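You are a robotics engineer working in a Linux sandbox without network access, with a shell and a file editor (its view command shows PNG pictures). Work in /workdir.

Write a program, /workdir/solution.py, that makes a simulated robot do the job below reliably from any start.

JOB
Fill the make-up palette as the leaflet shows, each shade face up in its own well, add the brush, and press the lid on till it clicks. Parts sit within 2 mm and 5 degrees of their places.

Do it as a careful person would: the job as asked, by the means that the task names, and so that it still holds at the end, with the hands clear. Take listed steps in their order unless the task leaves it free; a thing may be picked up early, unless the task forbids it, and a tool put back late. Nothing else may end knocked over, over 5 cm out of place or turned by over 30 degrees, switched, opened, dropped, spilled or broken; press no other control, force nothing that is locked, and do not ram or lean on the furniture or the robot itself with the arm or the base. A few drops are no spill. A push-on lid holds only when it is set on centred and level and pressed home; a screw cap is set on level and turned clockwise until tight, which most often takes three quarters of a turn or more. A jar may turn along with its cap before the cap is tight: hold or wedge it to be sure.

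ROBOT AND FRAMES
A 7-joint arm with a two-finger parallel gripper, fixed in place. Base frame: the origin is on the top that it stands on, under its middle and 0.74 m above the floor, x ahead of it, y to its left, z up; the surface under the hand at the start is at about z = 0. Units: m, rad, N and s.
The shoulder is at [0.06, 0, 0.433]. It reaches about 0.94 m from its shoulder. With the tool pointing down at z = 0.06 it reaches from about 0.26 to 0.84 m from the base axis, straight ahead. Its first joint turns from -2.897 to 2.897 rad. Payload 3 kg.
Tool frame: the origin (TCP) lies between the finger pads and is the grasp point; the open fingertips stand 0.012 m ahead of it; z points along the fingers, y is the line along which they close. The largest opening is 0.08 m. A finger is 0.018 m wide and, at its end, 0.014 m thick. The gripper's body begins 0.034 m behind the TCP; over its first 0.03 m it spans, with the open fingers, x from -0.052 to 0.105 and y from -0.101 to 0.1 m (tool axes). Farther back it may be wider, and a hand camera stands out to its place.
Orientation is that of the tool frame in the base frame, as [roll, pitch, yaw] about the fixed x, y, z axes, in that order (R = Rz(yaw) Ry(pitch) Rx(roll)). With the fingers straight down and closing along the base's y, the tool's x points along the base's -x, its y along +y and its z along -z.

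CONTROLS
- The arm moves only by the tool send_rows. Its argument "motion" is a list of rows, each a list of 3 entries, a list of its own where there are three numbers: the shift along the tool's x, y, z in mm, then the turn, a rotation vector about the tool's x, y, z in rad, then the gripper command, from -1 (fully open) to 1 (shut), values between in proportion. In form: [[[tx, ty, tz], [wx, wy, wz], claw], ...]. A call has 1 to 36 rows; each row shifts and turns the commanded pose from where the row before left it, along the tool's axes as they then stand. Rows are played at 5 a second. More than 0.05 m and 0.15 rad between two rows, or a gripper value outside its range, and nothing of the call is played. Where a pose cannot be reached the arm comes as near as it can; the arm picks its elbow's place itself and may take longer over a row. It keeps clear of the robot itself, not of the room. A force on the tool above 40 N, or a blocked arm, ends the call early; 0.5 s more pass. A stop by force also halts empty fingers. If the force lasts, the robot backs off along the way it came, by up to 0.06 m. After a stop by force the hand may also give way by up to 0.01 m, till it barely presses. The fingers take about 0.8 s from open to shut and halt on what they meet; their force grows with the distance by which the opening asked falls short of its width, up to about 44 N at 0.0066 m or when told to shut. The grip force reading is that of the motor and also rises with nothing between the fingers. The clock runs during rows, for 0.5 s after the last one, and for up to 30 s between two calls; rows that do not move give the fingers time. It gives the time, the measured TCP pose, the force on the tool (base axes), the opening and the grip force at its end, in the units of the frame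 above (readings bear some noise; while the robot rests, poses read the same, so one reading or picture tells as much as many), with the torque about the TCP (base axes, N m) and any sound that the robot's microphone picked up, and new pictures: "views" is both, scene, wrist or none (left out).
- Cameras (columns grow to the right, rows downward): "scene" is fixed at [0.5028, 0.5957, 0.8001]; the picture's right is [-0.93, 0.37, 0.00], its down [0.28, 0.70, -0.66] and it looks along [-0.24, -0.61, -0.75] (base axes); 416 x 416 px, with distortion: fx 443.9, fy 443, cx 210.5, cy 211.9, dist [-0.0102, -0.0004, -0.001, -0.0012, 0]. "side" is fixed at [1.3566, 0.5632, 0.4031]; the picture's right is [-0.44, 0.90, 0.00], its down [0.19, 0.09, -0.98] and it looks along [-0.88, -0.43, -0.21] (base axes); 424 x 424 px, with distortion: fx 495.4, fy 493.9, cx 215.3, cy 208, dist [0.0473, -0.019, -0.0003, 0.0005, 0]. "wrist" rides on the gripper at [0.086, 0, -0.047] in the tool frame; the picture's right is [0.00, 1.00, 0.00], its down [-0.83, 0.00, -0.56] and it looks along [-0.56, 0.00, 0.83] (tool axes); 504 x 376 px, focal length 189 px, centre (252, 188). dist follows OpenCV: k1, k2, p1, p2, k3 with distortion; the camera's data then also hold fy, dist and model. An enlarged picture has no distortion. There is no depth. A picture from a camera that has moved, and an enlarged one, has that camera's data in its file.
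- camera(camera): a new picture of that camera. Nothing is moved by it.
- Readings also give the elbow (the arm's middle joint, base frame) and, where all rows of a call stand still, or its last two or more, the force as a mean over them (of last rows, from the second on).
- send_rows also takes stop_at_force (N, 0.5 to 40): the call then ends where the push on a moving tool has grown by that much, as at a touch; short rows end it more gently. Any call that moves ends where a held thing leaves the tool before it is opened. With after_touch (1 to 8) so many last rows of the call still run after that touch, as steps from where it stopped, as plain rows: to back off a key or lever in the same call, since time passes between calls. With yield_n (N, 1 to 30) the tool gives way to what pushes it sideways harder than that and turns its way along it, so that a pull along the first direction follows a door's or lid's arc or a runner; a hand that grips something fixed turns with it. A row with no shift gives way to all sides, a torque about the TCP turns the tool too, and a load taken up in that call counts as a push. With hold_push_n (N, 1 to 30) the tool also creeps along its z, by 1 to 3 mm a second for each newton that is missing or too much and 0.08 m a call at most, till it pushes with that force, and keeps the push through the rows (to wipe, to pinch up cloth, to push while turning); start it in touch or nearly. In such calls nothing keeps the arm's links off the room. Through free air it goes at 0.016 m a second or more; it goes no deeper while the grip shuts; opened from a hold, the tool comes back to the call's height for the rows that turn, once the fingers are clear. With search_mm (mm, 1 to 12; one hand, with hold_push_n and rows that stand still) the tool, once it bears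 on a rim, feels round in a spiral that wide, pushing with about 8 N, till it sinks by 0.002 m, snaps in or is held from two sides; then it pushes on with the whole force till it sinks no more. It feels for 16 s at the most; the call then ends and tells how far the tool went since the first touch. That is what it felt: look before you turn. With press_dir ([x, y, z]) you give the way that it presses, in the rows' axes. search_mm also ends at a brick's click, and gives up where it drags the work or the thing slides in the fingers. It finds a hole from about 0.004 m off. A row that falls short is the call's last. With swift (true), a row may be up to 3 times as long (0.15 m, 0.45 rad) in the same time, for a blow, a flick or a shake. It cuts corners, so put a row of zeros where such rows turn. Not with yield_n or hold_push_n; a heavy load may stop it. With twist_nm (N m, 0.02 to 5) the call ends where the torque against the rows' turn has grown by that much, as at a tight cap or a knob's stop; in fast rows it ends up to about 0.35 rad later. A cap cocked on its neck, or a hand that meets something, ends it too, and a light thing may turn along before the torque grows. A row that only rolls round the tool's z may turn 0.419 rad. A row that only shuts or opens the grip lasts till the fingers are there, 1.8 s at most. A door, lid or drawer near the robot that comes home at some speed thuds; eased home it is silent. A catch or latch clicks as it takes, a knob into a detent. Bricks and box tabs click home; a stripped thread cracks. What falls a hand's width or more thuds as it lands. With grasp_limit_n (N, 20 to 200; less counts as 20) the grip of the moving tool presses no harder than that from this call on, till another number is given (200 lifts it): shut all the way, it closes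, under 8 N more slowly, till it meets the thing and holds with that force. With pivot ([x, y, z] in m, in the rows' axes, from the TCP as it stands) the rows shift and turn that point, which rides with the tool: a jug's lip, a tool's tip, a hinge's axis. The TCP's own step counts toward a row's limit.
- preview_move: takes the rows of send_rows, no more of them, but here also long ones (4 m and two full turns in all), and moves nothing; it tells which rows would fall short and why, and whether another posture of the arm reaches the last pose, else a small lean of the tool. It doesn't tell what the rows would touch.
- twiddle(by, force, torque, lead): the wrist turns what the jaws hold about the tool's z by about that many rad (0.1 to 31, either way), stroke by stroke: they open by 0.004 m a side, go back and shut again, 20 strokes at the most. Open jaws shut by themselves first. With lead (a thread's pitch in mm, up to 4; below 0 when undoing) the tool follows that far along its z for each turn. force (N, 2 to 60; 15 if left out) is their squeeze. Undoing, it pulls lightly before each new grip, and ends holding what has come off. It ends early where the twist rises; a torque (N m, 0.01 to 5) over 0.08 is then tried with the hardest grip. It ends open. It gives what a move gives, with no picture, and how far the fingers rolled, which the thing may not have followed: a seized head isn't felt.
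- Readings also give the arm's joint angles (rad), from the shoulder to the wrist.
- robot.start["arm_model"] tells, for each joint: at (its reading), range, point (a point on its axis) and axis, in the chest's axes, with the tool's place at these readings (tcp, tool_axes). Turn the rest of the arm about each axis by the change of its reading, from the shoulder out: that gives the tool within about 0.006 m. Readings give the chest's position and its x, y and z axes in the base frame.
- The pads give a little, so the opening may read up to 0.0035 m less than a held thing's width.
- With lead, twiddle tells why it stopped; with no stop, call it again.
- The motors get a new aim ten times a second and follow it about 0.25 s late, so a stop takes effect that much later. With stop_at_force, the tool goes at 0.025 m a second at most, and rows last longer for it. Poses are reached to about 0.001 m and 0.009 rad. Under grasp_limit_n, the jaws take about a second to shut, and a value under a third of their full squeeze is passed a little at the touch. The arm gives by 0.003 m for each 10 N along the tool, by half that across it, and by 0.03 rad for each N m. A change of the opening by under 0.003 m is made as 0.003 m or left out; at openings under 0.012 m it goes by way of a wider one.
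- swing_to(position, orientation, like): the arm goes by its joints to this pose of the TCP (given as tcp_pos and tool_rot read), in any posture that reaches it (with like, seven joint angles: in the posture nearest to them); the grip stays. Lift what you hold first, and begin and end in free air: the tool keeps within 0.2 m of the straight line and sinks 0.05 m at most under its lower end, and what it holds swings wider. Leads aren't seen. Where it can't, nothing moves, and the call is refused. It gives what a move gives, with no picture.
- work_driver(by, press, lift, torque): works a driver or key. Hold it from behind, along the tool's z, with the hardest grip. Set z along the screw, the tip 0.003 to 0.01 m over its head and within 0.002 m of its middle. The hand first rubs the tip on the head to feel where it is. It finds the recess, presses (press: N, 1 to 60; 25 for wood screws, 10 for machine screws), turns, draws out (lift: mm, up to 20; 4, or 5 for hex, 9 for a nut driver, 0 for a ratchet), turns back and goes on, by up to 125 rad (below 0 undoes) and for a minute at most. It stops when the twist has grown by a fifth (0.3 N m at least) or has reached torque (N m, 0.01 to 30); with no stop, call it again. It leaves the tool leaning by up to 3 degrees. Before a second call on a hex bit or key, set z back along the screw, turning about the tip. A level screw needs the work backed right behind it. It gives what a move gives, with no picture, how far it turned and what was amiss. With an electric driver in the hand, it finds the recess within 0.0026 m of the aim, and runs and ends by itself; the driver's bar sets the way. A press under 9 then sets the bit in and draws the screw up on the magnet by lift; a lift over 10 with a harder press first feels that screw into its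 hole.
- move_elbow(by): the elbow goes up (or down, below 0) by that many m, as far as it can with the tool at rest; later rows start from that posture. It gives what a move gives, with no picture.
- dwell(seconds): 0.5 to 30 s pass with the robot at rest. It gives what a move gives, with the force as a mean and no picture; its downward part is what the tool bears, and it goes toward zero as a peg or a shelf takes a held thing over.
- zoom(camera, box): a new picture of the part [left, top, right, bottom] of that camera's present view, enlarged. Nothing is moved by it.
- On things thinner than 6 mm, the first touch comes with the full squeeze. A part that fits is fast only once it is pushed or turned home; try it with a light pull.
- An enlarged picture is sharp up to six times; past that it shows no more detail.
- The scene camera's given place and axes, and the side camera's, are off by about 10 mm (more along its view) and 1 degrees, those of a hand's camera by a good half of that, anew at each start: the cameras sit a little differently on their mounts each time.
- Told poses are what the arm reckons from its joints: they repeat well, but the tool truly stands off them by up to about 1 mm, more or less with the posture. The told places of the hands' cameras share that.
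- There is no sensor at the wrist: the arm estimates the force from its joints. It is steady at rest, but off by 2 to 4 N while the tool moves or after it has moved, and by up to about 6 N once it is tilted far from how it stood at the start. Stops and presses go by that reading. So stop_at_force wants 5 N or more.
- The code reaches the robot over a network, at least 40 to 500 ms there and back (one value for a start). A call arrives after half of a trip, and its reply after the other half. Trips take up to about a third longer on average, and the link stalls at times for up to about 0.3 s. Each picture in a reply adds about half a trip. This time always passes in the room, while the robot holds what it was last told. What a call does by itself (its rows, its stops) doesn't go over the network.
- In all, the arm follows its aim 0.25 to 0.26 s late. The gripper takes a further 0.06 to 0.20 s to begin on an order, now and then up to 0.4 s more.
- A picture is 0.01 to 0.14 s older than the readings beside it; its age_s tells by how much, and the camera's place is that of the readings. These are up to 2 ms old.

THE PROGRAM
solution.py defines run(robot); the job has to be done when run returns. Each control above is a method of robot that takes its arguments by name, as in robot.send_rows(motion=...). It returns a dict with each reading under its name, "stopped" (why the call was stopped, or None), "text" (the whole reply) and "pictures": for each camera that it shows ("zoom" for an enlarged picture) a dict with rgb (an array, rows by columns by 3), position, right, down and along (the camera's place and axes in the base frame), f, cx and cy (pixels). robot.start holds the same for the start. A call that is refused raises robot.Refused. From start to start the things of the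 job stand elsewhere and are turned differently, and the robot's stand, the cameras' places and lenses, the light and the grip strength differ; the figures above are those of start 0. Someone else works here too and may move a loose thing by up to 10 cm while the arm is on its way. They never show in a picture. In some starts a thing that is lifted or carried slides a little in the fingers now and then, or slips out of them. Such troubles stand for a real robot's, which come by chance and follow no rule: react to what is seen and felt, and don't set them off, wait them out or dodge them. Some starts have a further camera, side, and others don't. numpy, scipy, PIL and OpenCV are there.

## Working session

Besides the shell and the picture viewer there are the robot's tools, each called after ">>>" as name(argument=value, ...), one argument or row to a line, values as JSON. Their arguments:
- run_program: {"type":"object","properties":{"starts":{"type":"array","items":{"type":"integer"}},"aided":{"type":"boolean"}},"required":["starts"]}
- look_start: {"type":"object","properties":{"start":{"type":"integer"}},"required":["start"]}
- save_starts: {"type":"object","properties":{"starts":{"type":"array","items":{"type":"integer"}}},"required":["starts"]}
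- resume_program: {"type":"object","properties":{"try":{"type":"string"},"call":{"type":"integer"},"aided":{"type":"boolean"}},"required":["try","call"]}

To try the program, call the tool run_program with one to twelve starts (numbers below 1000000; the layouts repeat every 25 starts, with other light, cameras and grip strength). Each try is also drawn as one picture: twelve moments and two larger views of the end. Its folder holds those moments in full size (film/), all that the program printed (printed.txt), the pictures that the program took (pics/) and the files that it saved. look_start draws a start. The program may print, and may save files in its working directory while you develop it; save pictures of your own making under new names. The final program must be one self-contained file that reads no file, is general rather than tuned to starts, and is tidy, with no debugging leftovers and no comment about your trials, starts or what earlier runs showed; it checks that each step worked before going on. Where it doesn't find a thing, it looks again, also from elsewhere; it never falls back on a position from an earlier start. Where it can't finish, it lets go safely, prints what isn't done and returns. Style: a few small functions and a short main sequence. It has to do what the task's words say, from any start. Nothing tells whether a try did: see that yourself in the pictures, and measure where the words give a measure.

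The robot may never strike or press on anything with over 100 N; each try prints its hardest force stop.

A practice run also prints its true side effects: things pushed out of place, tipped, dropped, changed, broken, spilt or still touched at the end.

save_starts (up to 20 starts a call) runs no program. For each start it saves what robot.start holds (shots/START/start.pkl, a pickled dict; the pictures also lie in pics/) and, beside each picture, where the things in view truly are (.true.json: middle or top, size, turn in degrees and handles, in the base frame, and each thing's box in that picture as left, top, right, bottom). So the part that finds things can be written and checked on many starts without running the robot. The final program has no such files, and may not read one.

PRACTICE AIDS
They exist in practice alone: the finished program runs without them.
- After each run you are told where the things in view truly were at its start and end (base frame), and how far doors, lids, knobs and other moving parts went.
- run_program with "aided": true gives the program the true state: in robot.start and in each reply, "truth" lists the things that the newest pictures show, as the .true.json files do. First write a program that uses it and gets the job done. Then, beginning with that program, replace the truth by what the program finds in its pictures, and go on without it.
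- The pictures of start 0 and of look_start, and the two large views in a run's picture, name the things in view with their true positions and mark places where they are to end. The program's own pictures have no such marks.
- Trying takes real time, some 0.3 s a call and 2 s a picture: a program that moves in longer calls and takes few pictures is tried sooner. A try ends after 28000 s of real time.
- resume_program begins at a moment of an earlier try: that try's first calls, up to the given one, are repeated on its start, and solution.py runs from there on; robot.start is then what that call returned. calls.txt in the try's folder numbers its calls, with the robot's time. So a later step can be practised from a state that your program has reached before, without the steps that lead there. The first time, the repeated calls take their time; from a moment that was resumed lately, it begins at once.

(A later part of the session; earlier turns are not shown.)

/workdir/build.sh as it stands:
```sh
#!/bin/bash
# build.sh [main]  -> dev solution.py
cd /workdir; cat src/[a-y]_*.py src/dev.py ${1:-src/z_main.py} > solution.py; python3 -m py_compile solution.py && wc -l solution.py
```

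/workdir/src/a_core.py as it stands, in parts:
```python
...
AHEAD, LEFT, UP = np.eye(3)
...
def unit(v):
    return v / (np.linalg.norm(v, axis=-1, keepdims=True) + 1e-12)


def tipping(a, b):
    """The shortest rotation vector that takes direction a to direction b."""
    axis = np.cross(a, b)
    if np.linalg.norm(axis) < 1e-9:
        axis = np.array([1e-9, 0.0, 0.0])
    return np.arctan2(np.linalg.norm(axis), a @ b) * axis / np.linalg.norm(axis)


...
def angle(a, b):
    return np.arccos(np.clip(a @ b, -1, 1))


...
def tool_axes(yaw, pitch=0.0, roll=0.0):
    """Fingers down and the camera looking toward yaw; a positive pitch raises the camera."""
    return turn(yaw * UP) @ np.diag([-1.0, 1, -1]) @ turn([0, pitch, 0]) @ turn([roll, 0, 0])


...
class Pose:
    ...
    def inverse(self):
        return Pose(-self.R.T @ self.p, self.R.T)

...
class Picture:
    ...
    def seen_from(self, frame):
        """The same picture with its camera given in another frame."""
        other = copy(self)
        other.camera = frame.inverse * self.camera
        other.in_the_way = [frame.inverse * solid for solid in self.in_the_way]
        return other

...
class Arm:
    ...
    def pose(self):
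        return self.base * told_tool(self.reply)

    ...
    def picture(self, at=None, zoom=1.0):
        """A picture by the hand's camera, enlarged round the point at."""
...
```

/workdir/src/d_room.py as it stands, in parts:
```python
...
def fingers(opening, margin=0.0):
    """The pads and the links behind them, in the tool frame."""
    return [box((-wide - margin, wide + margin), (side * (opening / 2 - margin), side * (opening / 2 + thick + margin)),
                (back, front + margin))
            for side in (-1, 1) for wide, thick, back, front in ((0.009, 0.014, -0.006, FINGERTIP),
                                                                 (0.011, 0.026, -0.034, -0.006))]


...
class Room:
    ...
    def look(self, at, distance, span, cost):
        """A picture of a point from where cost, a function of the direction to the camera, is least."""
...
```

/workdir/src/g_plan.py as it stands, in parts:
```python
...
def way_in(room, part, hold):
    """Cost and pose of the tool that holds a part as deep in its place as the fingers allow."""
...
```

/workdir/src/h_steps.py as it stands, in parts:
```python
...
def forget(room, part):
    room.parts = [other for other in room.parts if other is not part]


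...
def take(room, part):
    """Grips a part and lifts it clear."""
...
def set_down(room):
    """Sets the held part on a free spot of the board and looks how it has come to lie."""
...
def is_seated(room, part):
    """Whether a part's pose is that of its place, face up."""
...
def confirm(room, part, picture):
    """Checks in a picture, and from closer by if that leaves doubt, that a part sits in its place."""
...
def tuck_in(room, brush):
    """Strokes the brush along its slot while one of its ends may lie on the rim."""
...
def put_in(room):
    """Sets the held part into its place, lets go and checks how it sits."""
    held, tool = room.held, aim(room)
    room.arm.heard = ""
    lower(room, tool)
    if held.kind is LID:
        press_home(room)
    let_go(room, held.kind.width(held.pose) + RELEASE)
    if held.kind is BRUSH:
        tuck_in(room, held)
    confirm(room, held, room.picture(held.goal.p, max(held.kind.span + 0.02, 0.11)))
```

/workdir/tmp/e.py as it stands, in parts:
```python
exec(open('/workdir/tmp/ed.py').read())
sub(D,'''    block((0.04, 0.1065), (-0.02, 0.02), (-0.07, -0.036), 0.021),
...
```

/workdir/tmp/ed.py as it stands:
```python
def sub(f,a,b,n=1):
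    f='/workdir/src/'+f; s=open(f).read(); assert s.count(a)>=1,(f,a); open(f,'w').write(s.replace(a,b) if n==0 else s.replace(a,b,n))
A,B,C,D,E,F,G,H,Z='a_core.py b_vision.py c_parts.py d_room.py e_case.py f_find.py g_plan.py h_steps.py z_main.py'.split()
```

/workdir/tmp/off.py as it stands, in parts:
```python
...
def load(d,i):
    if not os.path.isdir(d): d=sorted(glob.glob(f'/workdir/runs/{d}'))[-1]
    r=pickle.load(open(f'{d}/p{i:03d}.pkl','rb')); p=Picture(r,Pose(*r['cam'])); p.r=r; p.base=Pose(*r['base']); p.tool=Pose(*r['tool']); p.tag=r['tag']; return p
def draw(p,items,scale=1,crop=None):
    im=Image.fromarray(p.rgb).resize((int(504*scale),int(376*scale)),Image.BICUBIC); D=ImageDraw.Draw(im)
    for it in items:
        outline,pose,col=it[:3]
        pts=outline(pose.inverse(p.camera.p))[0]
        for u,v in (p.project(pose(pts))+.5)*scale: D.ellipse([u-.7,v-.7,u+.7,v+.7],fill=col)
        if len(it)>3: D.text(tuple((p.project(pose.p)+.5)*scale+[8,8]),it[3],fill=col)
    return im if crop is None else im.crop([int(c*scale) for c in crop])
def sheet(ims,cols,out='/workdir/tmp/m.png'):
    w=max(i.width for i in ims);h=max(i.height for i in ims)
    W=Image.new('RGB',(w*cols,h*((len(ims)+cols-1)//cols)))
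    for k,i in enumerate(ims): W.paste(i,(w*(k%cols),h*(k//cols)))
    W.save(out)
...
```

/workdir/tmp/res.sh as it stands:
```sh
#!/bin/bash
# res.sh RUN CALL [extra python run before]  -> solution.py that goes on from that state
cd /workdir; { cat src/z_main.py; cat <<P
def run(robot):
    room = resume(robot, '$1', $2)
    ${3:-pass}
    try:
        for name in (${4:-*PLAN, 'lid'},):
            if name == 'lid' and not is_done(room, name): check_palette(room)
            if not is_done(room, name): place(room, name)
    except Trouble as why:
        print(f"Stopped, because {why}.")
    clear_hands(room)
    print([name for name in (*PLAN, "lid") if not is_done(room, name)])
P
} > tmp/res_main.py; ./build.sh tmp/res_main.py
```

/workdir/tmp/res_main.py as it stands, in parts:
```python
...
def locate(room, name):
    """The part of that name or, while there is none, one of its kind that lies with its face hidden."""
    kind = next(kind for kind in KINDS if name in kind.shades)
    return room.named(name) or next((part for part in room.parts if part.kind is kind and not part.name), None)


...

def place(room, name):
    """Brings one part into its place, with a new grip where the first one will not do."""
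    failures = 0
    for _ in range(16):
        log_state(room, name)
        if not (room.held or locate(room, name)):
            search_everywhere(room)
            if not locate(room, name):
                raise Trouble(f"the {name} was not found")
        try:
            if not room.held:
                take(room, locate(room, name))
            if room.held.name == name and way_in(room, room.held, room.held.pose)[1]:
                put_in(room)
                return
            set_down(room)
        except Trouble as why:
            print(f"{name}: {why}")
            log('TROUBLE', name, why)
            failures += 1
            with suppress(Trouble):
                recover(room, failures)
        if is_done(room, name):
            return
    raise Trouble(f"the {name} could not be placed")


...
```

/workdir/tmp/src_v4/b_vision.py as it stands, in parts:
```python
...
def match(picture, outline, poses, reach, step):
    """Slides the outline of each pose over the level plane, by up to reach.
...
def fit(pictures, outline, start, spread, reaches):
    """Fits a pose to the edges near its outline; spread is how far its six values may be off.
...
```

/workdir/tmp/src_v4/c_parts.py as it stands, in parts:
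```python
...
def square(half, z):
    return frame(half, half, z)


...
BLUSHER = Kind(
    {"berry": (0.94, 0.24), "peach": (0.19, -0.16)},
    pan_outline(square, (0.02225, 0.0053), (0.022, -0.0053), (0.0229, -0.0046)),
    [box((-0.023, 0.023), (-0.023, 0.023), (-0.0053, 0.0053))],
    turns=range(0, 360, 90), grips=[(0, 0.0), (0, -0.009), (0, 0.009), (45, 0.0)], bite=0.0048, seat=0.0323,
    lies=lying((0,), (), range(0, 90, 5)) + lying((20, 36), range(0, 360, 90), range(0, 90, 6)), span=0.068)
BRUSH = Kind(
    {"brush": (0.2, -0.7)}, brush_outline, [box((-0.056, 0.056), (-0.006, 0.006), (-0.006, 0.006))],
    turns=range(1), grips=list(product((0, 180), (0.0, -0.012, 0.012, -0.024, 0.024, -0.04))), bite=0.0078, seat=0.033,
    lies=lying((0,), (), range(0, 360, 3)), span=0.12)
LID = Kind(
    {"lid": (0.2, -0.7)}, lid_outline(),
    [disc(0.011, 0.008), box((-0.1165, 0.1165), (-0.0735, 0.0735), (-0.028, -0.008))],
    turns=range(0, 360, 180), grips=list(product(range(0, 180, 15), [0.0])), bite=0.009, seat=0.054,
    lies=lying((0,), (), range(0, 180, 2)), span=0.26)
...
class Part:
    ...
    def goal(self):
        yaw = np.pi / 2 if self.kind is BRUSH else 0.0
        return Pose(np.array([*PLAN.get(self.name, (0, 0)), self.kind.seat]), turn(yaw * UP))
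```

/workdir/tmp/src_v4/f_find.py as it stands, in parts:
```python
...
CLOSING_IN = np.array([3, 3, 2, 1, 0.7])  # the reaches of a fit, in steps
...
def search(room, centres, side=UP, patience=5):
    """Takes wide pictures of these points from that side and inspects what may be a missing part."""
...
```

```bash
cd /workdir && cat runs/027_start103/log.txt | cut -c1-200; python - <<'E'
exec(open('/workdir/tmp/off.py').read())
n=len(glob.glob('/workdir/runs/027_start103/p*.pkl'))
sheet([Image.fromarray(load('027_start103',i).rgb) for i in range(3,n+1)],3)
E
```

```text
== brush None call 335
  plan brush cost 0.7623 slant 20.0 hold [-7.0, 0.0, 10.0] lean 20.0 open 0.026 free 3.4366
   visit [-0.2018, 0.0113, 0.0875] ok
      q [0.021, 0.49, 0.122, 2.468, -0.508, 0.539, -0.115]
  [pic 1] brush t 585.0 cpu 2.6
   pregrasp [0.0154, -1.4595, -0.0] [0.0, -0.0, -0.0089] 0.727
   at grip [0.056, -0.5052, 0.8817] [0.0014, -0.0019, -0.0022] [-0.4, -0.9, 0.0]
   shut 0.0106 23.8 0.012 [-0.4, -0.8, 0.0] [0.0904, -0.5051, 0.7878]
   visit [0.097, -0.0028, 0.084] ok
      q [-0.703, 0.358, -0.002, 2.941, 0.143, 0.192, -0.07]
  [pic 2] brush t 598.1 cpu 2.8
   wells [-0.2731, 0.3674, 0.3131] [0.0, -0.0, -0.0003] 0.8198
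   in hand [-2.8293, 0.772, 0.8697] [0.0174, -0.8151, 0.0063] 1.0021 [np.float64(0.92), np.float64(0.93), np.float64(0.74), np.float64(0.71)]
      hold [-7.4603, 0.7897, 10.4026] slide 0.9189
   in [0.127, -0.0978, -0.9545] [-2.0, 0.4, 0.8] depth -3.5801
   opened 0.0167 [-1.9, 0.5, 1.3]
   visit [0.0761, 0.0402, 0.129] ok
      q [-0.588, 0.25, -0.058, 2.74, -0.009, 0.698, -0.031]
  [pic 3] brush t 610.0 cpu 4.7
   wells [-0.0196, 0.7534, 0.5114] [0.0, -0.0, 0.0] 0.7258
   ferrule -1.6 90.5031967163086 22.31760025024414
   visit [0.097, -0.0029, 0.0836] ok
      q [-0.7, 0.358, -0.012, 2.915, 0.124, 0.267, -0.056]
      ! stopped in row 8: the force on the tool changed by as much as was asked; the commanded pose now lies on the row's line, as far along as the tool got None []
   touched [0.1823, 0.4193, -0.1575] [-3.0, -0.4, -0.8]
   stroked [0.1869, 2.5407, -0.3575] [-4.9, 2.5, 5.3]
   visit [0.0761, 0.0402, 0.129] ok
      q [-0.592, 0.253, -0.056, 2.735, -0.01, 0.705, -0.026]
  [pic 4] brush t 625.2 cpu 5.1
   wells [-0.0331, 0.823, 0.5039] [0.0, -0.0, 0.002] 0.7225
   ferrule -0.3 90.51950073242188 21.850900650024414
  [pic 5] brush t 625.2 cpu 5.3
   confirm 0.6411
   shade brush [0.1322, -0.6134, -0.1741] 0.5178
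   seated brush [0.3174, -0.359, -0.0261] 0.9894
   seated brush [0.3174, -0.359, -0.0261] 0.9894
```

View /workdir/tmp/m.png

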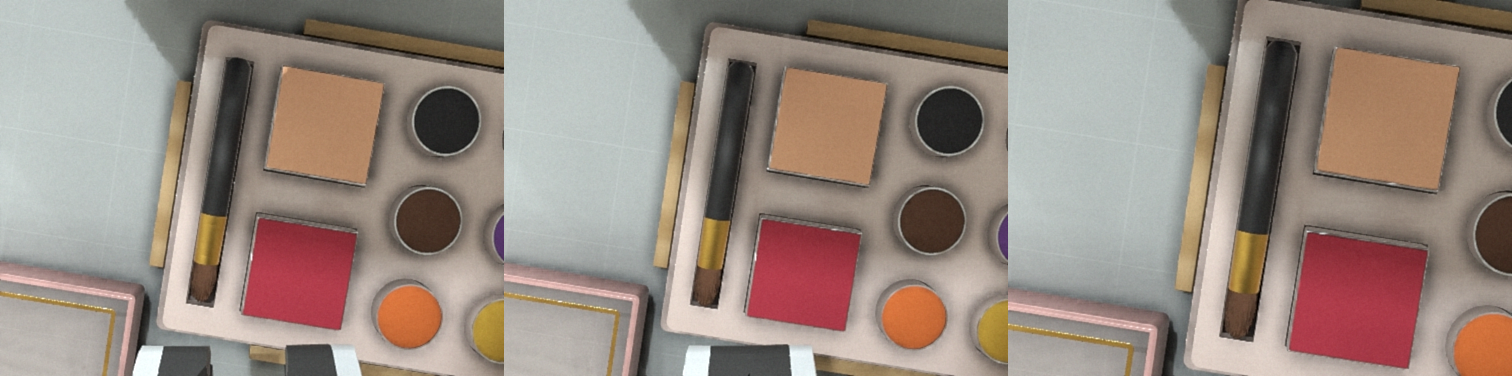

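```bash
cd /workdir && tmp/res.sh 026_start103 335 "global aim; _aim = aim; aim = lambda room: _aim(room).moved(-0.009 * LEFT)" "'brush'"
```

```text
1717 solution.py
```

>>> resume_program(
  try="026_start103",
  call=335,
)

```text
start 103: the program ran to its end; ended at 668 s after 46 calls; force stops 0; side effects: none; picture: runs/028_start103/film.png
truly, at the start (base frame, m): white eyeshadow pan middle [0.35, 0.104, 0.024], turned 141.0 degrees; gold eyeshadow pan middle [0.506, -0.114, 0.024], turned -66.0 degrees; orange eyeshadow pan middle [0.228, 0.102, 0.006], turned -166.0 degrees; pink eyeshadow pan middle [0.61, 0.078, 0.024], turned -46.0 degrees; purple eyeshadow pan middle [0.488, 0.233, 0.024], turned -159.0 degrees; brown eyeshadow pan middle [0.546, 0.17, 0.024], turned 20.0 degrees; teal eyeshadow pan middle [0.351, 0.192, 0.006], turned 112.0 degrees; blue eyeshadow pan middle [0.428, 0.211, 0.024], turned -128.0 degrees; black eyeshadow pan middle [0.579, -0.042, 0.024], turned -89.0 degrees; berry blusher pan middle [0.05, -0.22, 0.023], turned -137.0 degrees; peach blusher pan middle [0.107, -0.163, 0.023], turned -134.0 degrees; small eyeshadow brush middle [0.433, 0.043, 0.024], turned 41.0 degrees; clear palette lid middle [0.214, -0.346, 0.036], turned -135.0 degrees; empty palette case middle [0.294, -0.082, 0.025], turned -135.0 degrees; palette work board middle [0.322, -0.11, 0.013], turned -135.0 degrees; purple pyjama shorts middle [0.69, 0.351, 0.034], its own corners (two of the hem, then the upper outer ends) [[0.665, 0.39, 0.001], [0.58, 0.293, 0.001], [0.654, 0.219, 0.006], [0.777, 0.306, 0.002]], the middle of its top edge [0.651, 0.283, 0.001], 18% lying open
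truly, at the end (base frame, m): white eyeshadow pan middle [0.385, -0.054, 0.033], turned 113.0 degrees; gold eyeshadow pan middle [0.354, -0.085, 0.033], turned -44.0 degrees; orange eyeshadow pan middle [0.324, -0.116, 0.033], turned 39.0 degrees; pink eyeshadow pan middle [0.356, -0.022, 0.033], turned -93.0 degrees; purple eyeshadow pan middle [0.324, -0.053, 0.033], turned 133.0 degrees; brown eyeshadow pan middle [0.293, -0.085, 0.033], turned -38.0 degrees; teal eyeshadow pan middle [0.324, 0.008, 0.033], turned 70.0 degrees; blue eyeshadow pan middle [0.293, -0.022, 0.033], turned 151.0 degrees; black eyeshadow pan middle [0.261, -0.053, 0.033], turned 179.0 degrees; berry blusher pan middle [0.279, -0.145, 0.032], turned -45.0 degrees; peach blusher pan middle [0.232, -0.098, 0.032], turned -135.0 degrees; small eyeshadow brush middle [0.225, -0.15, 0.033], turned -45.0 degrees; clear palette lid middle [0.214, -0.346, 0.036], turned -135.0 degrees; empty palette case middle [0.295, -0.082, 0.025], turned -135.0 degrees; palette work board middle [0.322, -0.11, 0.013], turned -135.0 degrees; palette leaflet middle [0.53, -0.309, 0.133], turned -136.0 degrees
brush: it did not go into its place
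brush: no grip is free
brush: no grip is free
brush: no grip is free
brush: no grip is free
brush: no grip is free
brush: no grip is free
brush: no grip is free
brush: no grip is free
brush: no grip is free
brush: no grip is free
brush: no grip is free
brush: no grip is free
brush: no grip is free
brush: no grip is free
brush: no grip is free
Stopped, because the brush could not be placed.
['brush', 'lid']
```

```bash
cd /workdir && tmp/res.sh 026_start103 335 "global aim; _aim = aim; aim = lambda room: _aim(room).moved(0.007 * LEFT)" "'brush'"
```

```text
1717 solution.py
```

>>> resume_program(
  try="026_start103",
  call=335,
)

```text
start 103: the program ran to its end; ended at 627 s after 31 calls; force stops 0; side effects: none; picture: runs/029_start103/film.png
truly, at the start (base frame, m): white eyeshadow pan middle [0.35, 0.104, 0.024], turned 141.0 degrees; gold eyeshadow pan middle [0.506, -0.114, 0.024], turned -66.0 degrees; orange eyeshadow pan middle [0.228, 0.102, 0.006], turned -166.0 degrees; pink eyeshadow pan middle [0.61, 0.078, 0.024], turned -46.0 degrees; purple eyeshadow pan middle [0.488, 0.233, 0.024], turned -159.0 degrees; brown eyeshadow pan middle [0.546, 0.17, 0.024], turned 20.0 degrees; teal eyeshadow pan middle [0.351, 0.192, 0.006], turned 112.0 degrees; blue eyeshadow pan middle [0.428, 0.211, 0.024], turned -128.0 degrees; black eyeshadow pan middle [0.579, -0.042, 0.024], turned -89.0 degrees; berry blusher pan middle [0.05, -0.22, 0.023], turned -137.0 degrees; peach blusher pan middle [0.107, -0.163, 0.023], turned -134.0 degrees; small eyeshadow brush middle [0.433, 0.043, 0.024], turned 41.0 degrees; clear palette lid middle [0.214, -0.346, 0.036], turned -135.0 degrees; empty palette case middle [0.294, -0.082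, 0.025], turned -135.0 degrees; palette work board middle [0.322, -0.11, 0.013], turned -135.0 degrees; purple pyjama shorts middle [0.69, 0.351, 0.034], its own corners (two of the hem, then the upper outer ends) [[0.665, 0.39, 0.001], [0.58, 0.293, 0.001], [0.654, 0.219, 0.006], [0.777, 0.306, 0.002]], the middle of its top edge [0.651, 0.283, 0.001], 18% lying open
truly, at the end (base frame, m): white eyeshadow pan middle [0.385, -0.054, 0.033], turned 113.0 degrees; gold eyeshadow pan middle [0.354, -0.085, 0.033], turned -44.0 degrees; orange eyeshadow pan middle [0.324, -0.116, 0.033], turned 39.0 degrees; pink eyeshadow pan middle [0.356, -0.022, 0.033], turned -93.0 degrees; purple eyeshadow pan middle [0.324, -0.053, 0.033], turned 133.0 degrees; brown eyeshadow pan middle [0.293, -0.085, 0.033], turned -38.0 degrees; teal eyeshadow pan middle [0.324, 0.008, 0.033], turned 70.0 degrees; blue eyeshadow pan middle [0.293, -0.022, 0.033], turned 151.0 degrees; black eyeshadow pan middle [0.261, -0.053, 0.033], turned 179.0 degrees; berry blusher pan middle [0.279, -0.145, 0.032], turned -45.0 degrees; peach blusher pan middle [0.232, -0.098, 0.032], turned -135.0 degrees; small eyeshadow brush middle [0.227, -0.152, 0.033], turned -45.0 degrees; clear palette lid middle [0.214, -0.346, 0.036], turned -135.0 degrees; empty palette case middle [0.295, -0.082, 0.025], turned -135.0 degrees; palette work board middle [0.322, -0.11, 0.013], turned -135.0 degrees; palette leaflet middle [0.53, -0.309, 0.133], turned -136.0 degrees
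['lid']
```

```bash
cd /workdir && grep -h "ferrule\|touched\|stroked\|seated\|TROUBLE\|wells" runs/028_start103/log.txt runs/029_start103/log.txt | cut -c1-200
```

```text
   wells [-0.0965, 0.3292, 0.3113] [0.0, -0.0, 0.0008] 0.7631
TROUBLE brush it did not go into its place
TROUBLE brush no grip is free
TROUBLE brush no grip is free
TROUBLE brush no grip is free
TROUBLE brush no grip is free
TROUBLE brush no grip is free
TROUBLE brush no grip is free
TROUBLE brush no grip is free
TROUBLE brush no grip is free
TROUBLE brush no grip is free
TROUBLE brush no grip is free
TROUBLE brush no grip is free
TROUBLE brush no grip is free
TROUBLE brush no grip is free
TROUBLE brush no grip is free
TROUBLE brush no grip is free
   wells [-0.0806, 0.4387, 0.2649] [0.0, -0.0, -0.0002] 0.8011
   wells [-0.1747, 0.4382, 0.4195] [0.0, -0.0, 0.0004] 0.7309
   ferrule 6.8 91.93810272216797 20.92919921875
   touched [0.1246, 0.9134, 1.7425] [-2.0, -1.0, 1.3]
   stroked [-0.5308, -7.9241, -0.2575] [-1.3, 0.2, 2.1]
   wells [-0.0494, 0.6467, 0.4079] [0.0, -0.0, 0.0013] 0.751
   ferrule 0.3 90.51360321044922 21.763700485229492
   seated brush [-0.3167, 0.1987, -0.1307] 0.5433
   seated brush [-0.3167, 0.1987, -0.1307] 0.5433
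```

```bash
cd /workdir && sed -n 10,62p runs/028_start103/log.txt | cut -c1-170; python - <<'E'
exec(open('/workdir/tmp/off.py').read())
n=len(glob.glob('/workdir/runs/028_start103/p*.pkl'))
sheet([Image.fromarray(load('028_start103',i).rgb).resize((336,250)) for i in range(2,min(n+1,10))],4)
E
```

```text
      q [-0.703, 0.351, -0.002, 2.939, 0.143, 0.206, -0.07]
  [pic 2] brush t 597.2 cpu 1.2
   wells [-0.0965, 0.3292, 0.3113] [0.0, -0.0, 0.0008] 0.7631
   in hand [-2.6216, 0.6506, 1.1394] [0.0214, -0.6272, 0.0078] 1.0128 [np.float64(0.93), np.float64(0.93), np.float64(0.59), np.float64(0.79)]
      hold [-7.0304, 0.6545, 9.6242] slide 0.6787
      ! stopped in row 6: the held thing left the tool; the commanded pose is now the measured one None []
   in [-0.4113, 0.1506, 6.7618] [-1.0, 1.5, -0.9] depth -4.5545
TROUBLE brush it did not go into its place
   opened 0.0301 [-0.6, 1.0, -0.3]
   visit [0.0915, 0.0337, 0.2738] ok
      q [-0.602, -0.258, -0.093, 2.775, -0.072, 1.173, -0.03]
  [pic 3] brush t 609.1 cpu 2.3
 spot 0.5445 [0.0067, -0.1172, 0.024]
   visit [-0.0231, -0.0908, 0.135] ok
      q [-0.223, 0.119, 0.211, 2.978, -0.136, 0.595, 0.04]
  [pic 4] brush t 613.7 cpu 2.7
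  inspect brush [0.0067, -0.1172, 0.024] -> [-0.0104, -0.1208, 0.0397] 13.8383 0.714
   visit [-0.0402, -0.0943, 0.1507] ok
      q [-0.232, 0.058, 0.295, 2.962, -0.047, 0.672, 0.024]
  [pic 5] brush t 617.3 cpu 3.2
     2nd [-0.0131, -0.1209, 0.0337] 9.0658 0.6114
   shade white [-0.0437, -0.1186, -0.0314] 0.063
 spot 0.364 [0.0967, -0.0428, 0.024]
   visit [0.0777, -0.0078, 0.135] ok
      q [-0.527, 0.159, -0.047, 2.896, -0.267, 0.632, -0.059]
  [pic 6] brush t 622.1 cpu 4.2
  inspect brush [0.0967, -0.0428, 0.024] -> [0.097, -0.0368, 0.0312] 1.3355 0.6203
   visit [0.1296, 0.0218, 0.1282] ok
      q [-1.346, 0.188, 0.387, 2.909, 0.155, 0.44, -2.941]
  [pic 7] brush t 628.9 cpu 4.7
     2nd [0.0964, -0.0413, 0.0318] 2.7317 0.5599
   shade white [0.0017, 0.0042, -0.0481] 0.6396
   visit [0.0721, 0.0228, 0.2738] ok
      q [-0.855, -0.374, 0.431, 2.871, -0.157, 1.086, -0.469]
  [pic 8] brush t 635.7 cpu 5.7
 spot 0.5363 [0.0067, -0.1172, 0.024]
   visit [-0.0231, -0.0908, 0.135] ok
      q [-0.705, 0.154, 0.632, 2.969, -0.288, 0.616, 0.14]
  [pic 9] brush t 639.9 cpu 6.1
  inspect brush [0.0067, -0.1172, 0.024] -> [-0.0114, -0.1204, 0.0364] 17.0668 0.7432
   visit [-0.0412, -0.094, 0.1474] ok
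      q [-0.691, 0.103, 0.714, 2.95, -0.152, 0.672, 0.096]
  [pic 10] brush t 641.8 cpu 6.6
     2nd [-0.0134, -0.1208, 0.0321] 10.382 0.6164
   shade white [-0.0418, -0.1145, 0.0299] 0.0677
 spot 0.3741 [0.0967, 0.022, 0.024]
   visit [0.0959, 0.0331, 0.1414] ok
      q [-1.073, 0.112, 0.3, 2.937, -0.208, 0.401, 0.038]
  [pic 11] brush t 647.0 cpu 7.5
  inspect brush [0.0967, 0.022, 0.024] -> [0.0969, -0.0009, 0.0317] 0.179 0.8931
   visit [0.1476, 0.0431, 0.1287] ok
      q [-2.059, 0.335, 0.864, 2.871, -0.187, 0.414, -2.48]
  [pic 12] brush t 653.3 cpu 8.0
```

View /workdir/tmp/m.png

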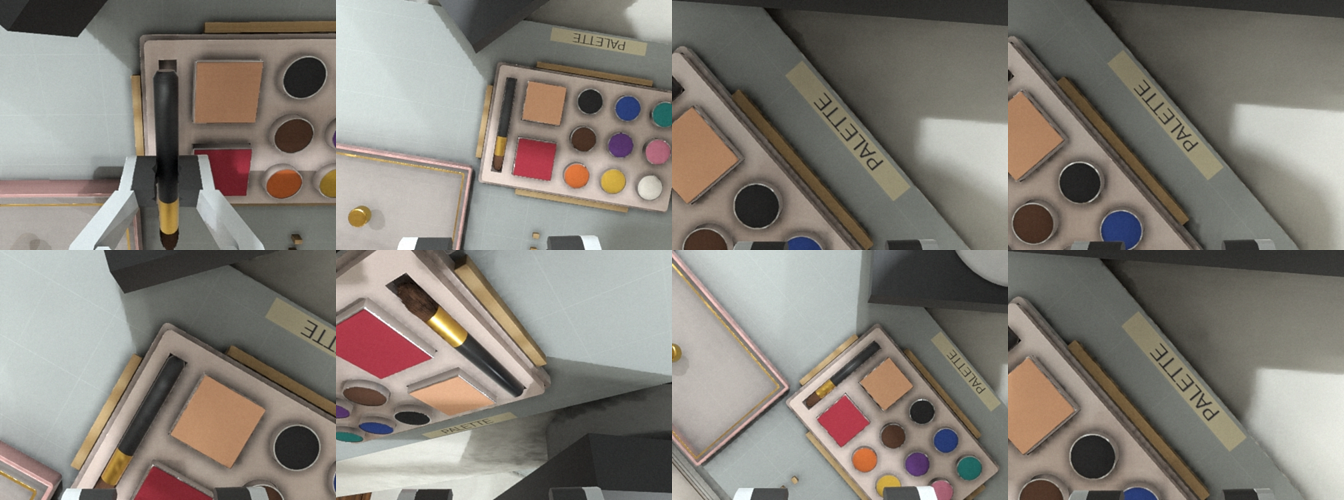

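```bash
cd /workdir && python - <<'E'
exec(open('tmp/ed.py').read())
sub(H,'''    if held.kind is BRUSH:
        tuck_in(room, held)
    confirm(room, held, room.picture(held.goal.p, max(held.kind.span + 0.02, 0.11)))
''','''    if held.kind is BRUSH:
        tuck_in(room, held)
    confirm(room, held, room.picture(held.goal.p, max(held.kind.span + 0.02, 0.11)))


def has_fallen_in(room, part):
    """Whether a loose pan lies in its well, or the brush somewhere along its slot."""
    if part.kind is BRUSH:
        off = np.abs(part.goal.inverse(part.pose.p))
        return np.all(off < [0.024, 0.003, 0.006]) and angle(part.goal.R[:, 0], part.pose.R[:, 0]) < 0.15
    return part.kind is not LID and is_seated(room, part)


def leave_in(room, part):
    """Makes sure that a part which has fallen into its place sits there well."""
    if part.kind is BRUSH:
        forget(room, part)
        tuck_in(room, part)
    confirm(room, part, room.look(part.goal.p, 0.17, part.kind.span + 0.04, from_overhead))
''')
sub(Z,'''        try:
            if not room.held:
                take(room, locate(room, name))
            if room.held.name == name and way_in(room, room.held, room.held.pose)[1]:
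                put_in(room)
                return
            set_down(room)
        except Trouble as why:''','''        try:
            advance(room, name)
        except Trouble as why:''')
sub(Z,'''def place(room, name):''','''def advance(room, name):
    """Does the next thing that brings a part nearer to its place."""
    if not room.held:
        part = locate(room, name)
        if has_fallen_in(room, part):
            return leave_in(room, part)
        take(room, part)
    if room.held.name == name and way_in(room, room.held, room.held.pose)[1]:
        return put_in(room)
    return set_down(room)


def place(room, name):''')
E
for r in 026_start47 026_start106 026_start107 025_start22 024_start12; do f=runs/$r/log.txt; n=$(grep -n "TROUBLE peach there" $f | cut -d: -f1); sed -n "$((n-13)),$((n+3))p" $f | grep "plan\|pic\|in hand\|hold \[\|shut" | cut -c1-150; echo; done
```

```text
  plan peach cost 1.5191 slant 30.0 hold [3.7942, 0.0, 16.5] lean 30.0 open 0.06 free 2.8
  [pic 84] peach t 572.9 cpu 121.3
   shut 0.0452 27.6 0.046 [-4.5, 1.1, 1.8] [0.6014, 0.2384, 0.2398]
  [pic 85] peach t 585.9 cpu 121.4
   in hand [-3.0616, -0.0729, 1.4162] [0.0445, -3.6017, 0.0257] 0.6972 [np.float64(0.62), np.float64(0.56), np.float64(0.42), np.float64(0.43)]
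      hold [3.7964, -0.0363, 16.2216] slide 0.7507
  [pic 86] peach t 585.9 cpu 121.7
   in hand [-5.7264, -1.3907, 4.6317] [-1.1722, -9.7424, -0.7894] 0.6802 [np.float64(0.55), np.float64(0.6), np.float64(0.68), np.float64(0.39)]

  plan peach cost 1.6188 slant 30.0 hold [3.7942, 0.0, 16.5] lean 30.0 open 0.06 free 2.8
  [pic 98] peach t 620.1 cpu 131.0
   shut 0.0452 23.8 0.046 [-0.6, -0.1, 1.2] [0.5559, -0.4827, -0.5928]
  [pic 99] peach t 633.4 cpu 131.2
   in hand [-3.8342, 0.3849, 2.4193] [0.3372, -5.6651, 0.1947] 0.8114 [np.float64(0.73), np.float64(0.52), np.float64(0.72), np.float64(0.76)]
      hold [3.7623, 0.3141, 15.7178] slide 0.6204
  [pic 100] peach t 633.4 cpu 131.4
   in hand [5.3834, 0.7144, -1.2195] [-1.0313, -13.0079, -0.8487] 0.673 [np.float64(0.58), np.float64(0.37), np.float64(0.61), np.float64(0.67)]

  plan peach cost 1.3645 slant 30.0 hold [0.7942, 0.0, 16.5] lean 30.0 open 0.06 free 4.3
  [pic 87] peach t 602.9 cpu 108.4
   shut 0.0452 21.9 0.046 [-1.2, -1.2, 1.3] [0.1998, -0.4263, 0.3564]
  [pic 88] peach t 615.9 cpu 108.6
   in hand [-4.7549, -0.6617, 3.2235] [-0.3182, -7.4678, -0.1837] 0.7544 [np.float64(0.67), np.float64(0.68), np.float64(0.67), np.float64(0.67)]
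      hold [0.2474, -0.5209, 16.8232] slide 0.7521
  [pic 89] peach t 615.9 cpu 108.8
   in hand [-5.0102, 0.9841, 3.8336] [1.5513, -1.4176, 1.2004] 0.8111 [np.float64(0.67), np.float64(0.81), np.float64(0.66), np.float64(0.51)]

  plan peach cost 1.4536 slant 30.0 hold [3.7942, 0.0, 16.5] lean 30.0 open 0.06 free 2.8
  [pic 97] peach t 579.2 cpu 91.6
   shut 0.0452 24.5 0.046 [-1.2, -0.8, 1.3] [-0.2592, -0.214, 0.0904]
  [pic 98] peach t 592.0 cpu 91.7
   in hand [-1.0271, -0.8893, 0.7039] [1.7281, -2.7388, 0.9977] 0.7131 [np.float64(0.63), np.float64(0.43), np.float64(0.47), np.float64(0.61)]
      hold [3.3836, -0.7849, 16.5669] slide 0.7445
  [pic 99] peach t 592.0 cpu 91.8
   in hand [-2.9715, -0.9737, 2.8776] [-0.63, -2.5026, -0.5087] 0.6471 [np.float64(0.57), np.float64(0.61), np.float64(0.49), np.float64(0.6)]

   shut 0.0452 26.9 0.046 [-2.4, -0.1, 1.5] [-0.0669, -0.1834, 0.3329]
  [pic 90] peach t 478.5 cpu 62.7
   in hand [8.5348, 0.5148, 1.7127] [-0.8377, 34.148, -0.2245] 0.42 [np.float64(0.3), np.float64(0.3), np.float64(0.34), np.float64(0.42)]
      hold [15.7354, 0.5205, 17.5666] slide 5.9292
  [pic 91] peach t 480.6 cpu 62.9
   in hand [7.7907, -1.3945, 4.7874] [0.1729, 28.7288, -0.4936] 0.5908 [np.float64(0.4), np.float64(0.59), np.float64(0.44), np.float64(0.46)]
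      hold [22.8391, -0.8634, 23.0053] slide 7.7374
  [pic 92] peach t 480.6 cpu 63.1
   in hand [0.0669, 2.4194, 0.0745] [0.573, 0.0756, -0.6345] 0.5894 [np.float64(0.51), np.float64(0.46), np.float64(0.5), np.float64(0.43)]
```

```bash
cd /workdir && python - <<'E'
exec(open('/workdir/tmp/off.py').read())
ims=[]
for run,i,hp in (('026_start47',85,3.79),('026_start106',99,3.79),('026_start107',88,.79),('025_start22',98,3.79),('025_start33',90,.79),('024_start12',90,None)):
    p=load(run,i)
    if hp is None: ims.append(Image.fromarray(p.rgb)); continue
    axes=tool_axes(0,np.radians(30)).T
    hold=Pose(np.array([hp,0,16.5])*1e-3,axes)
    ims.append(draw(p,[(BLUSHER.outline,p.tool*hold,'lime')]))
sheet(ims,3)
E
```

```text
(no output)
```

View /workdir/tmp/m.png

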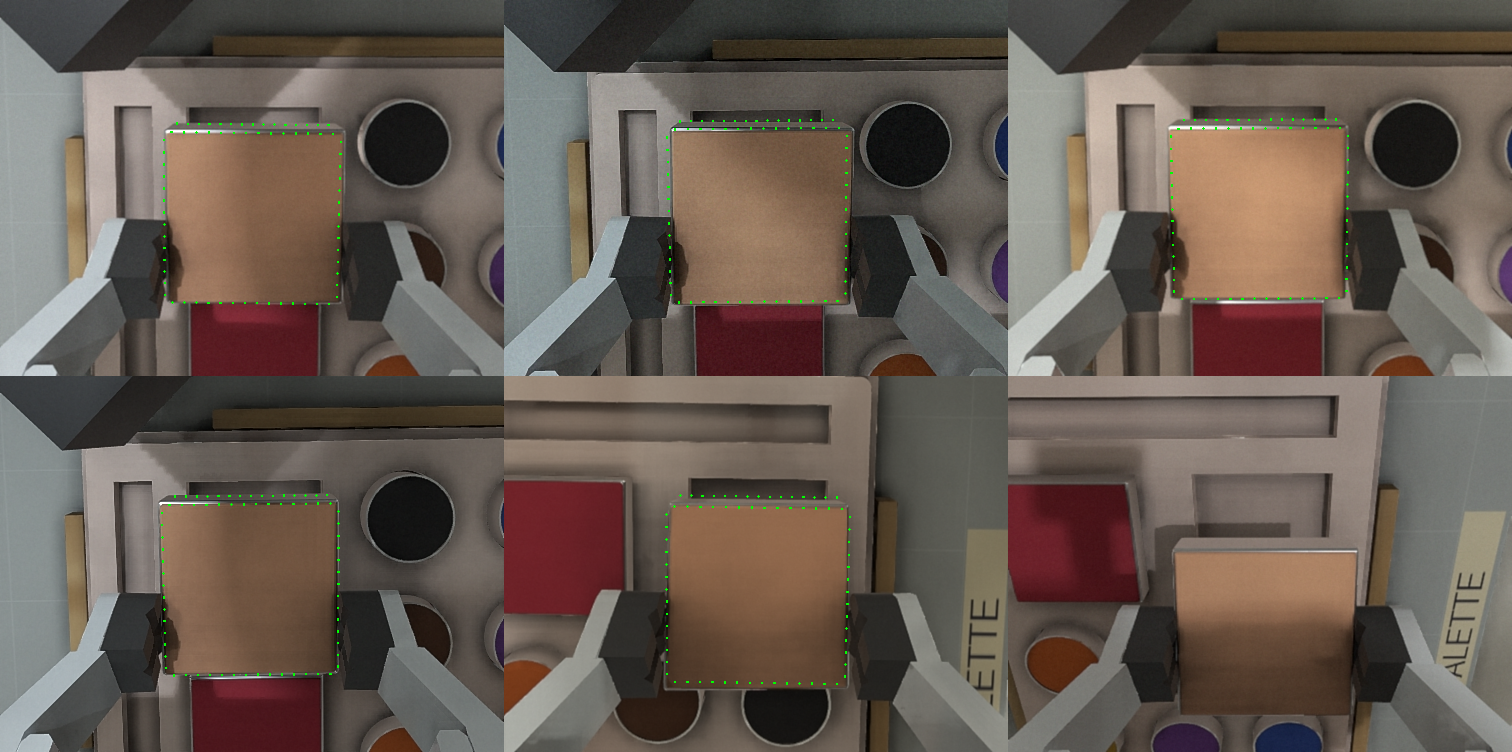

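```bash
cd /workdir && cat > tmp/bl.py <<'E'
exec(open('/workdir/tmp/off.py').read())
import re,ast
log=lambda *a:None
S=[]
for f in sorted(glob.glob('/workdir/runs/02[456]_*/log.txt')):
    L=open(f).read().split('\n'); run=f.split('/')[-2]
    for i,l in enumerate(L):
        m=re.match(r'  plan (berry|peach) cost (\S+) slant (\S+) hold (\[.*?\])',l)
        if m and float(m[3])<31:
            seg=L[i:i+16]; k=[j for j,x in enumerate(seg) if x.startswith('   wells')]
            if k and not any('TROUBLE' in x for x in seg[:k[0]]):
                pic=int(re.search(r'pic (\d+)',seg[k[0]-1])[1]); S.append((run,pic,m[1],float(m[3]),np.array(ast.literal_eval(m[4]))*1e-3))
def outl(th):
    face,(foot,out)=square(0.02225,0.0053),square(0.0229,-0.0046)
    def outline(eye):
        facing=np.sum(unit(eye-foot)*out,1)>th
        return np.vstack([face[0],foot[facing]]),np.vstack([np.cross(UP,face[1]),np.cross(UP,out[facing])])
    return outline
for run,pic,name,sl,hp in S:
    p=load(run,pic); p.in_the_way=[p.tool*s for s in fingers(p.r['opening'],0.002)]; p=p.seen_from(p.tool); row=[]
    for th in (0,0.2,0.35,2):
        res=[]
        for sg in (1,-1):
            h=Pose(hp,tool_axes(0,sg*np.radians(sl)).T)
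            q,s=fit([p],outl(th),h,[0.002]*3+[0.05]*3,0.0006*CLOSING_IN); res.append((s,sg,np.degrees(tipping(h.R[:,2],q.R[:,2]))[1],(q.p-h.p)[2]*1e3))
        s,sg,t,dz=max(res); row.append(f'{s:.2f} {t:5.1f} {dz:4.1f}')
    if sl>5 or '1' in run[-1]: print(run[1:].replace('start',''),name,int(sg*sl),' | '.join(row))
E
python tmp/bl.py
```

```text
24_12 peach 15 0.31   2.4  3.4 | 0.31   2.4  3.4 | 0.31   2.4  3.4 | 0.39   2.9  1.6
24_19 berry 20 0.93   1.3  1.1 | 0.93   1.3  1.1 | 0.93   1.3  1.1 | 0.98   0.9  1.4
24_19 peach 30 0.81  -1.2  0.1 | 0.84  -1.1  0.1 | 0.84  -1.1  0.1 | 0.84  -1.1  0.1
24_20 berry 25 0.91  -0.4  0.1 | 0.91  -0.4  0.1 | 0.91  -0.4  0.1 | 0.96  -0.6  0.3
24_21 berry 25 0.62   8.5  1.6 | 0.62   8.5  1.6 | 0.62   8.5  1.6 | 0.96   0.2  1.3
24_21 peach 0 0.93  -0.8 -0.3 | 0.93  -0.8 -0.3 | 0.93  -0.8 -0.3 | 0.94  -0.8 -0.3
24_22 peach 30 0.67  -0.1  0.7 | 0.89  -0.5  0.8 | 0.89  -0.5  0.8 | 0.89  -0.5  0.8
24_23 peach 30 0.61  -1.4  0.8 | 0.87  -1.5  0.8 | 0.87  -1.5  0.8 | 0.87  -1.5  0.8
25_109 berry 20 0.94   0.1 -0.1 | 0.94   0.1 -0.1 | 0.94   0.1 -0.1 | 0.98  -0.2  0.1
25_109 peach 30 0.79  -5.3  2.7 | 0.91  -1.0  1.1 | 0.91  -1.0  1.1 | 0.91  -1.0  1.1
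25_22 peach 30 0.64  -2.9  0.9 | 0.81  -1.9  0.5 | 0.81  -1.9  0.5 | 0.81  -1.9  0.5
25_22 peach 20 0.89  -0.2 -0.3 | 0.89  -0.2 -0.3 | 0.79  -0.1 -0.0 | 0.79  -0.1 -0.0
25_25 berry 20 0.97  -0.1  0.7 | 0.97  -0.1  0.7 | 0.97  -0.1  0.7 | 0.97  -0.3  0.8
25_25 peach 30 0.63   0.2 -0.0 | 0.71  -0.2  0.2 | 0.71  -0.2  0.2 | 0.71  -0.2  0.2
25_29 berry 25 0.94   0.3 -0.1 | 0.94   0.3 -0.1 | 0.97  -0.4  0.4 | 0.97  -0.4  0.4
25_33 peach 30 0.69  -5.6  0.1 | 0.77  -7.1  0.5 | 0.78  -7.2  0.5 | 0.78  -7.2  0.5
25_51 berry 25 0.98   0.5 -0.6 | 0.98   0.5 -0.6 | 0.97   0.2 -0.4 | 0.97   0.2 -0.4
25_51 peach 0 0.92  -0.6  0.6 | 0.92  -0.6  0.6 | 0.92  -0.6  0.6 | 0.92  -0.6  0.6
26_103 berry 20 0.97  -0.1 -0.3 | 0.97  -0.1 -0.3 | 0.97  -0.1 -0.3 | 0.99  -0.2 -0.3
26_103 peach 30 0.77  -0.3 -0.6 | 0.83  -1.9  0.0 | 0.83  -1.9  0.0 | 0.83  -1.9  0.0
26_105 berry 25 0.93  -0.1  0.2 | 0.93  -0.1  0.2 | 0.93  -0.1  0.2 | 0.92  -0.2  0.2
26_106 peach 30 0.77  -5.8  1.9 | 0.94  -0.0 -0.3 | 0.94  -0.0 -0.3 | 0.94  -0.0 -0.3
26_106 peach 20 0.87   0.1 -0.2 | 0.87   0.1 -0.2 | 0.92  -0.6  0.3 | 0.92  -0.6  0.3
26_107 peach 30 0.80   1.5  0.0 | 0.89  -0.4  0.9 | 0.89  -0.4  0.9 | 0.89  -0.4  0.9
26_107 peach 20 0.81   0.0 -0.3 | 0.81   0.0 -0.3 | 0.94  -0.4  0.0 | 0.94  -0.4  0.0
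26_110 berry 30 0.86   0.4 -0.2 | 0.86   0.1 -0.1 | 0.86   0.1 -0.1 | 0.86   0.1 -0.1
26_110 peach 30 0.39  -7.3  3.7 | 0.85  -0.5  0.0 | 0.82  -0.6  0.1 | 0.82  -0.6  0.1
26_111 berry 15 0.95   0.2 -0.3 | 0.95   0.2 -0.3 | 0.95   0.2 -0.3 | 0.94   0.0 -0.1
26_111 peach 0 0.90  -0.8  0.2 | 0.90  -0.8  0.2 | 0.90  -0.8  0.2 | 0.88  -0.8  0.0
26_113 peach 30 0.69  -0.0  0.9 | 0.82  -1.1  1.7 | 0.82  -1.1  1.7 | 0.82  -1.1  1.7
26_27 peach -30 0.89  -1.6  0.4 | 0.89  -1.6  0.4 | 0.89  -1.6  0.4 | 0.90  -1.5  0.1
26_47 peach 30 0.62  -3.7  1.7 | 0.77   0.4  0.6 | 0.77   0.4  0.6 | 0.77   0.4  0.6
26_47 peach 20 0.84   0.0  0.2 | 0.84   0.0  0.2 | 0.76  -0.2  0.7 | 0.76  -0.2  0.7
26_49 berry 30 0.93   4.3  0.2 | 0.93   4.3  0.2 | 0.92   4.3  0.2 | 0.92   4.3  0.2
```

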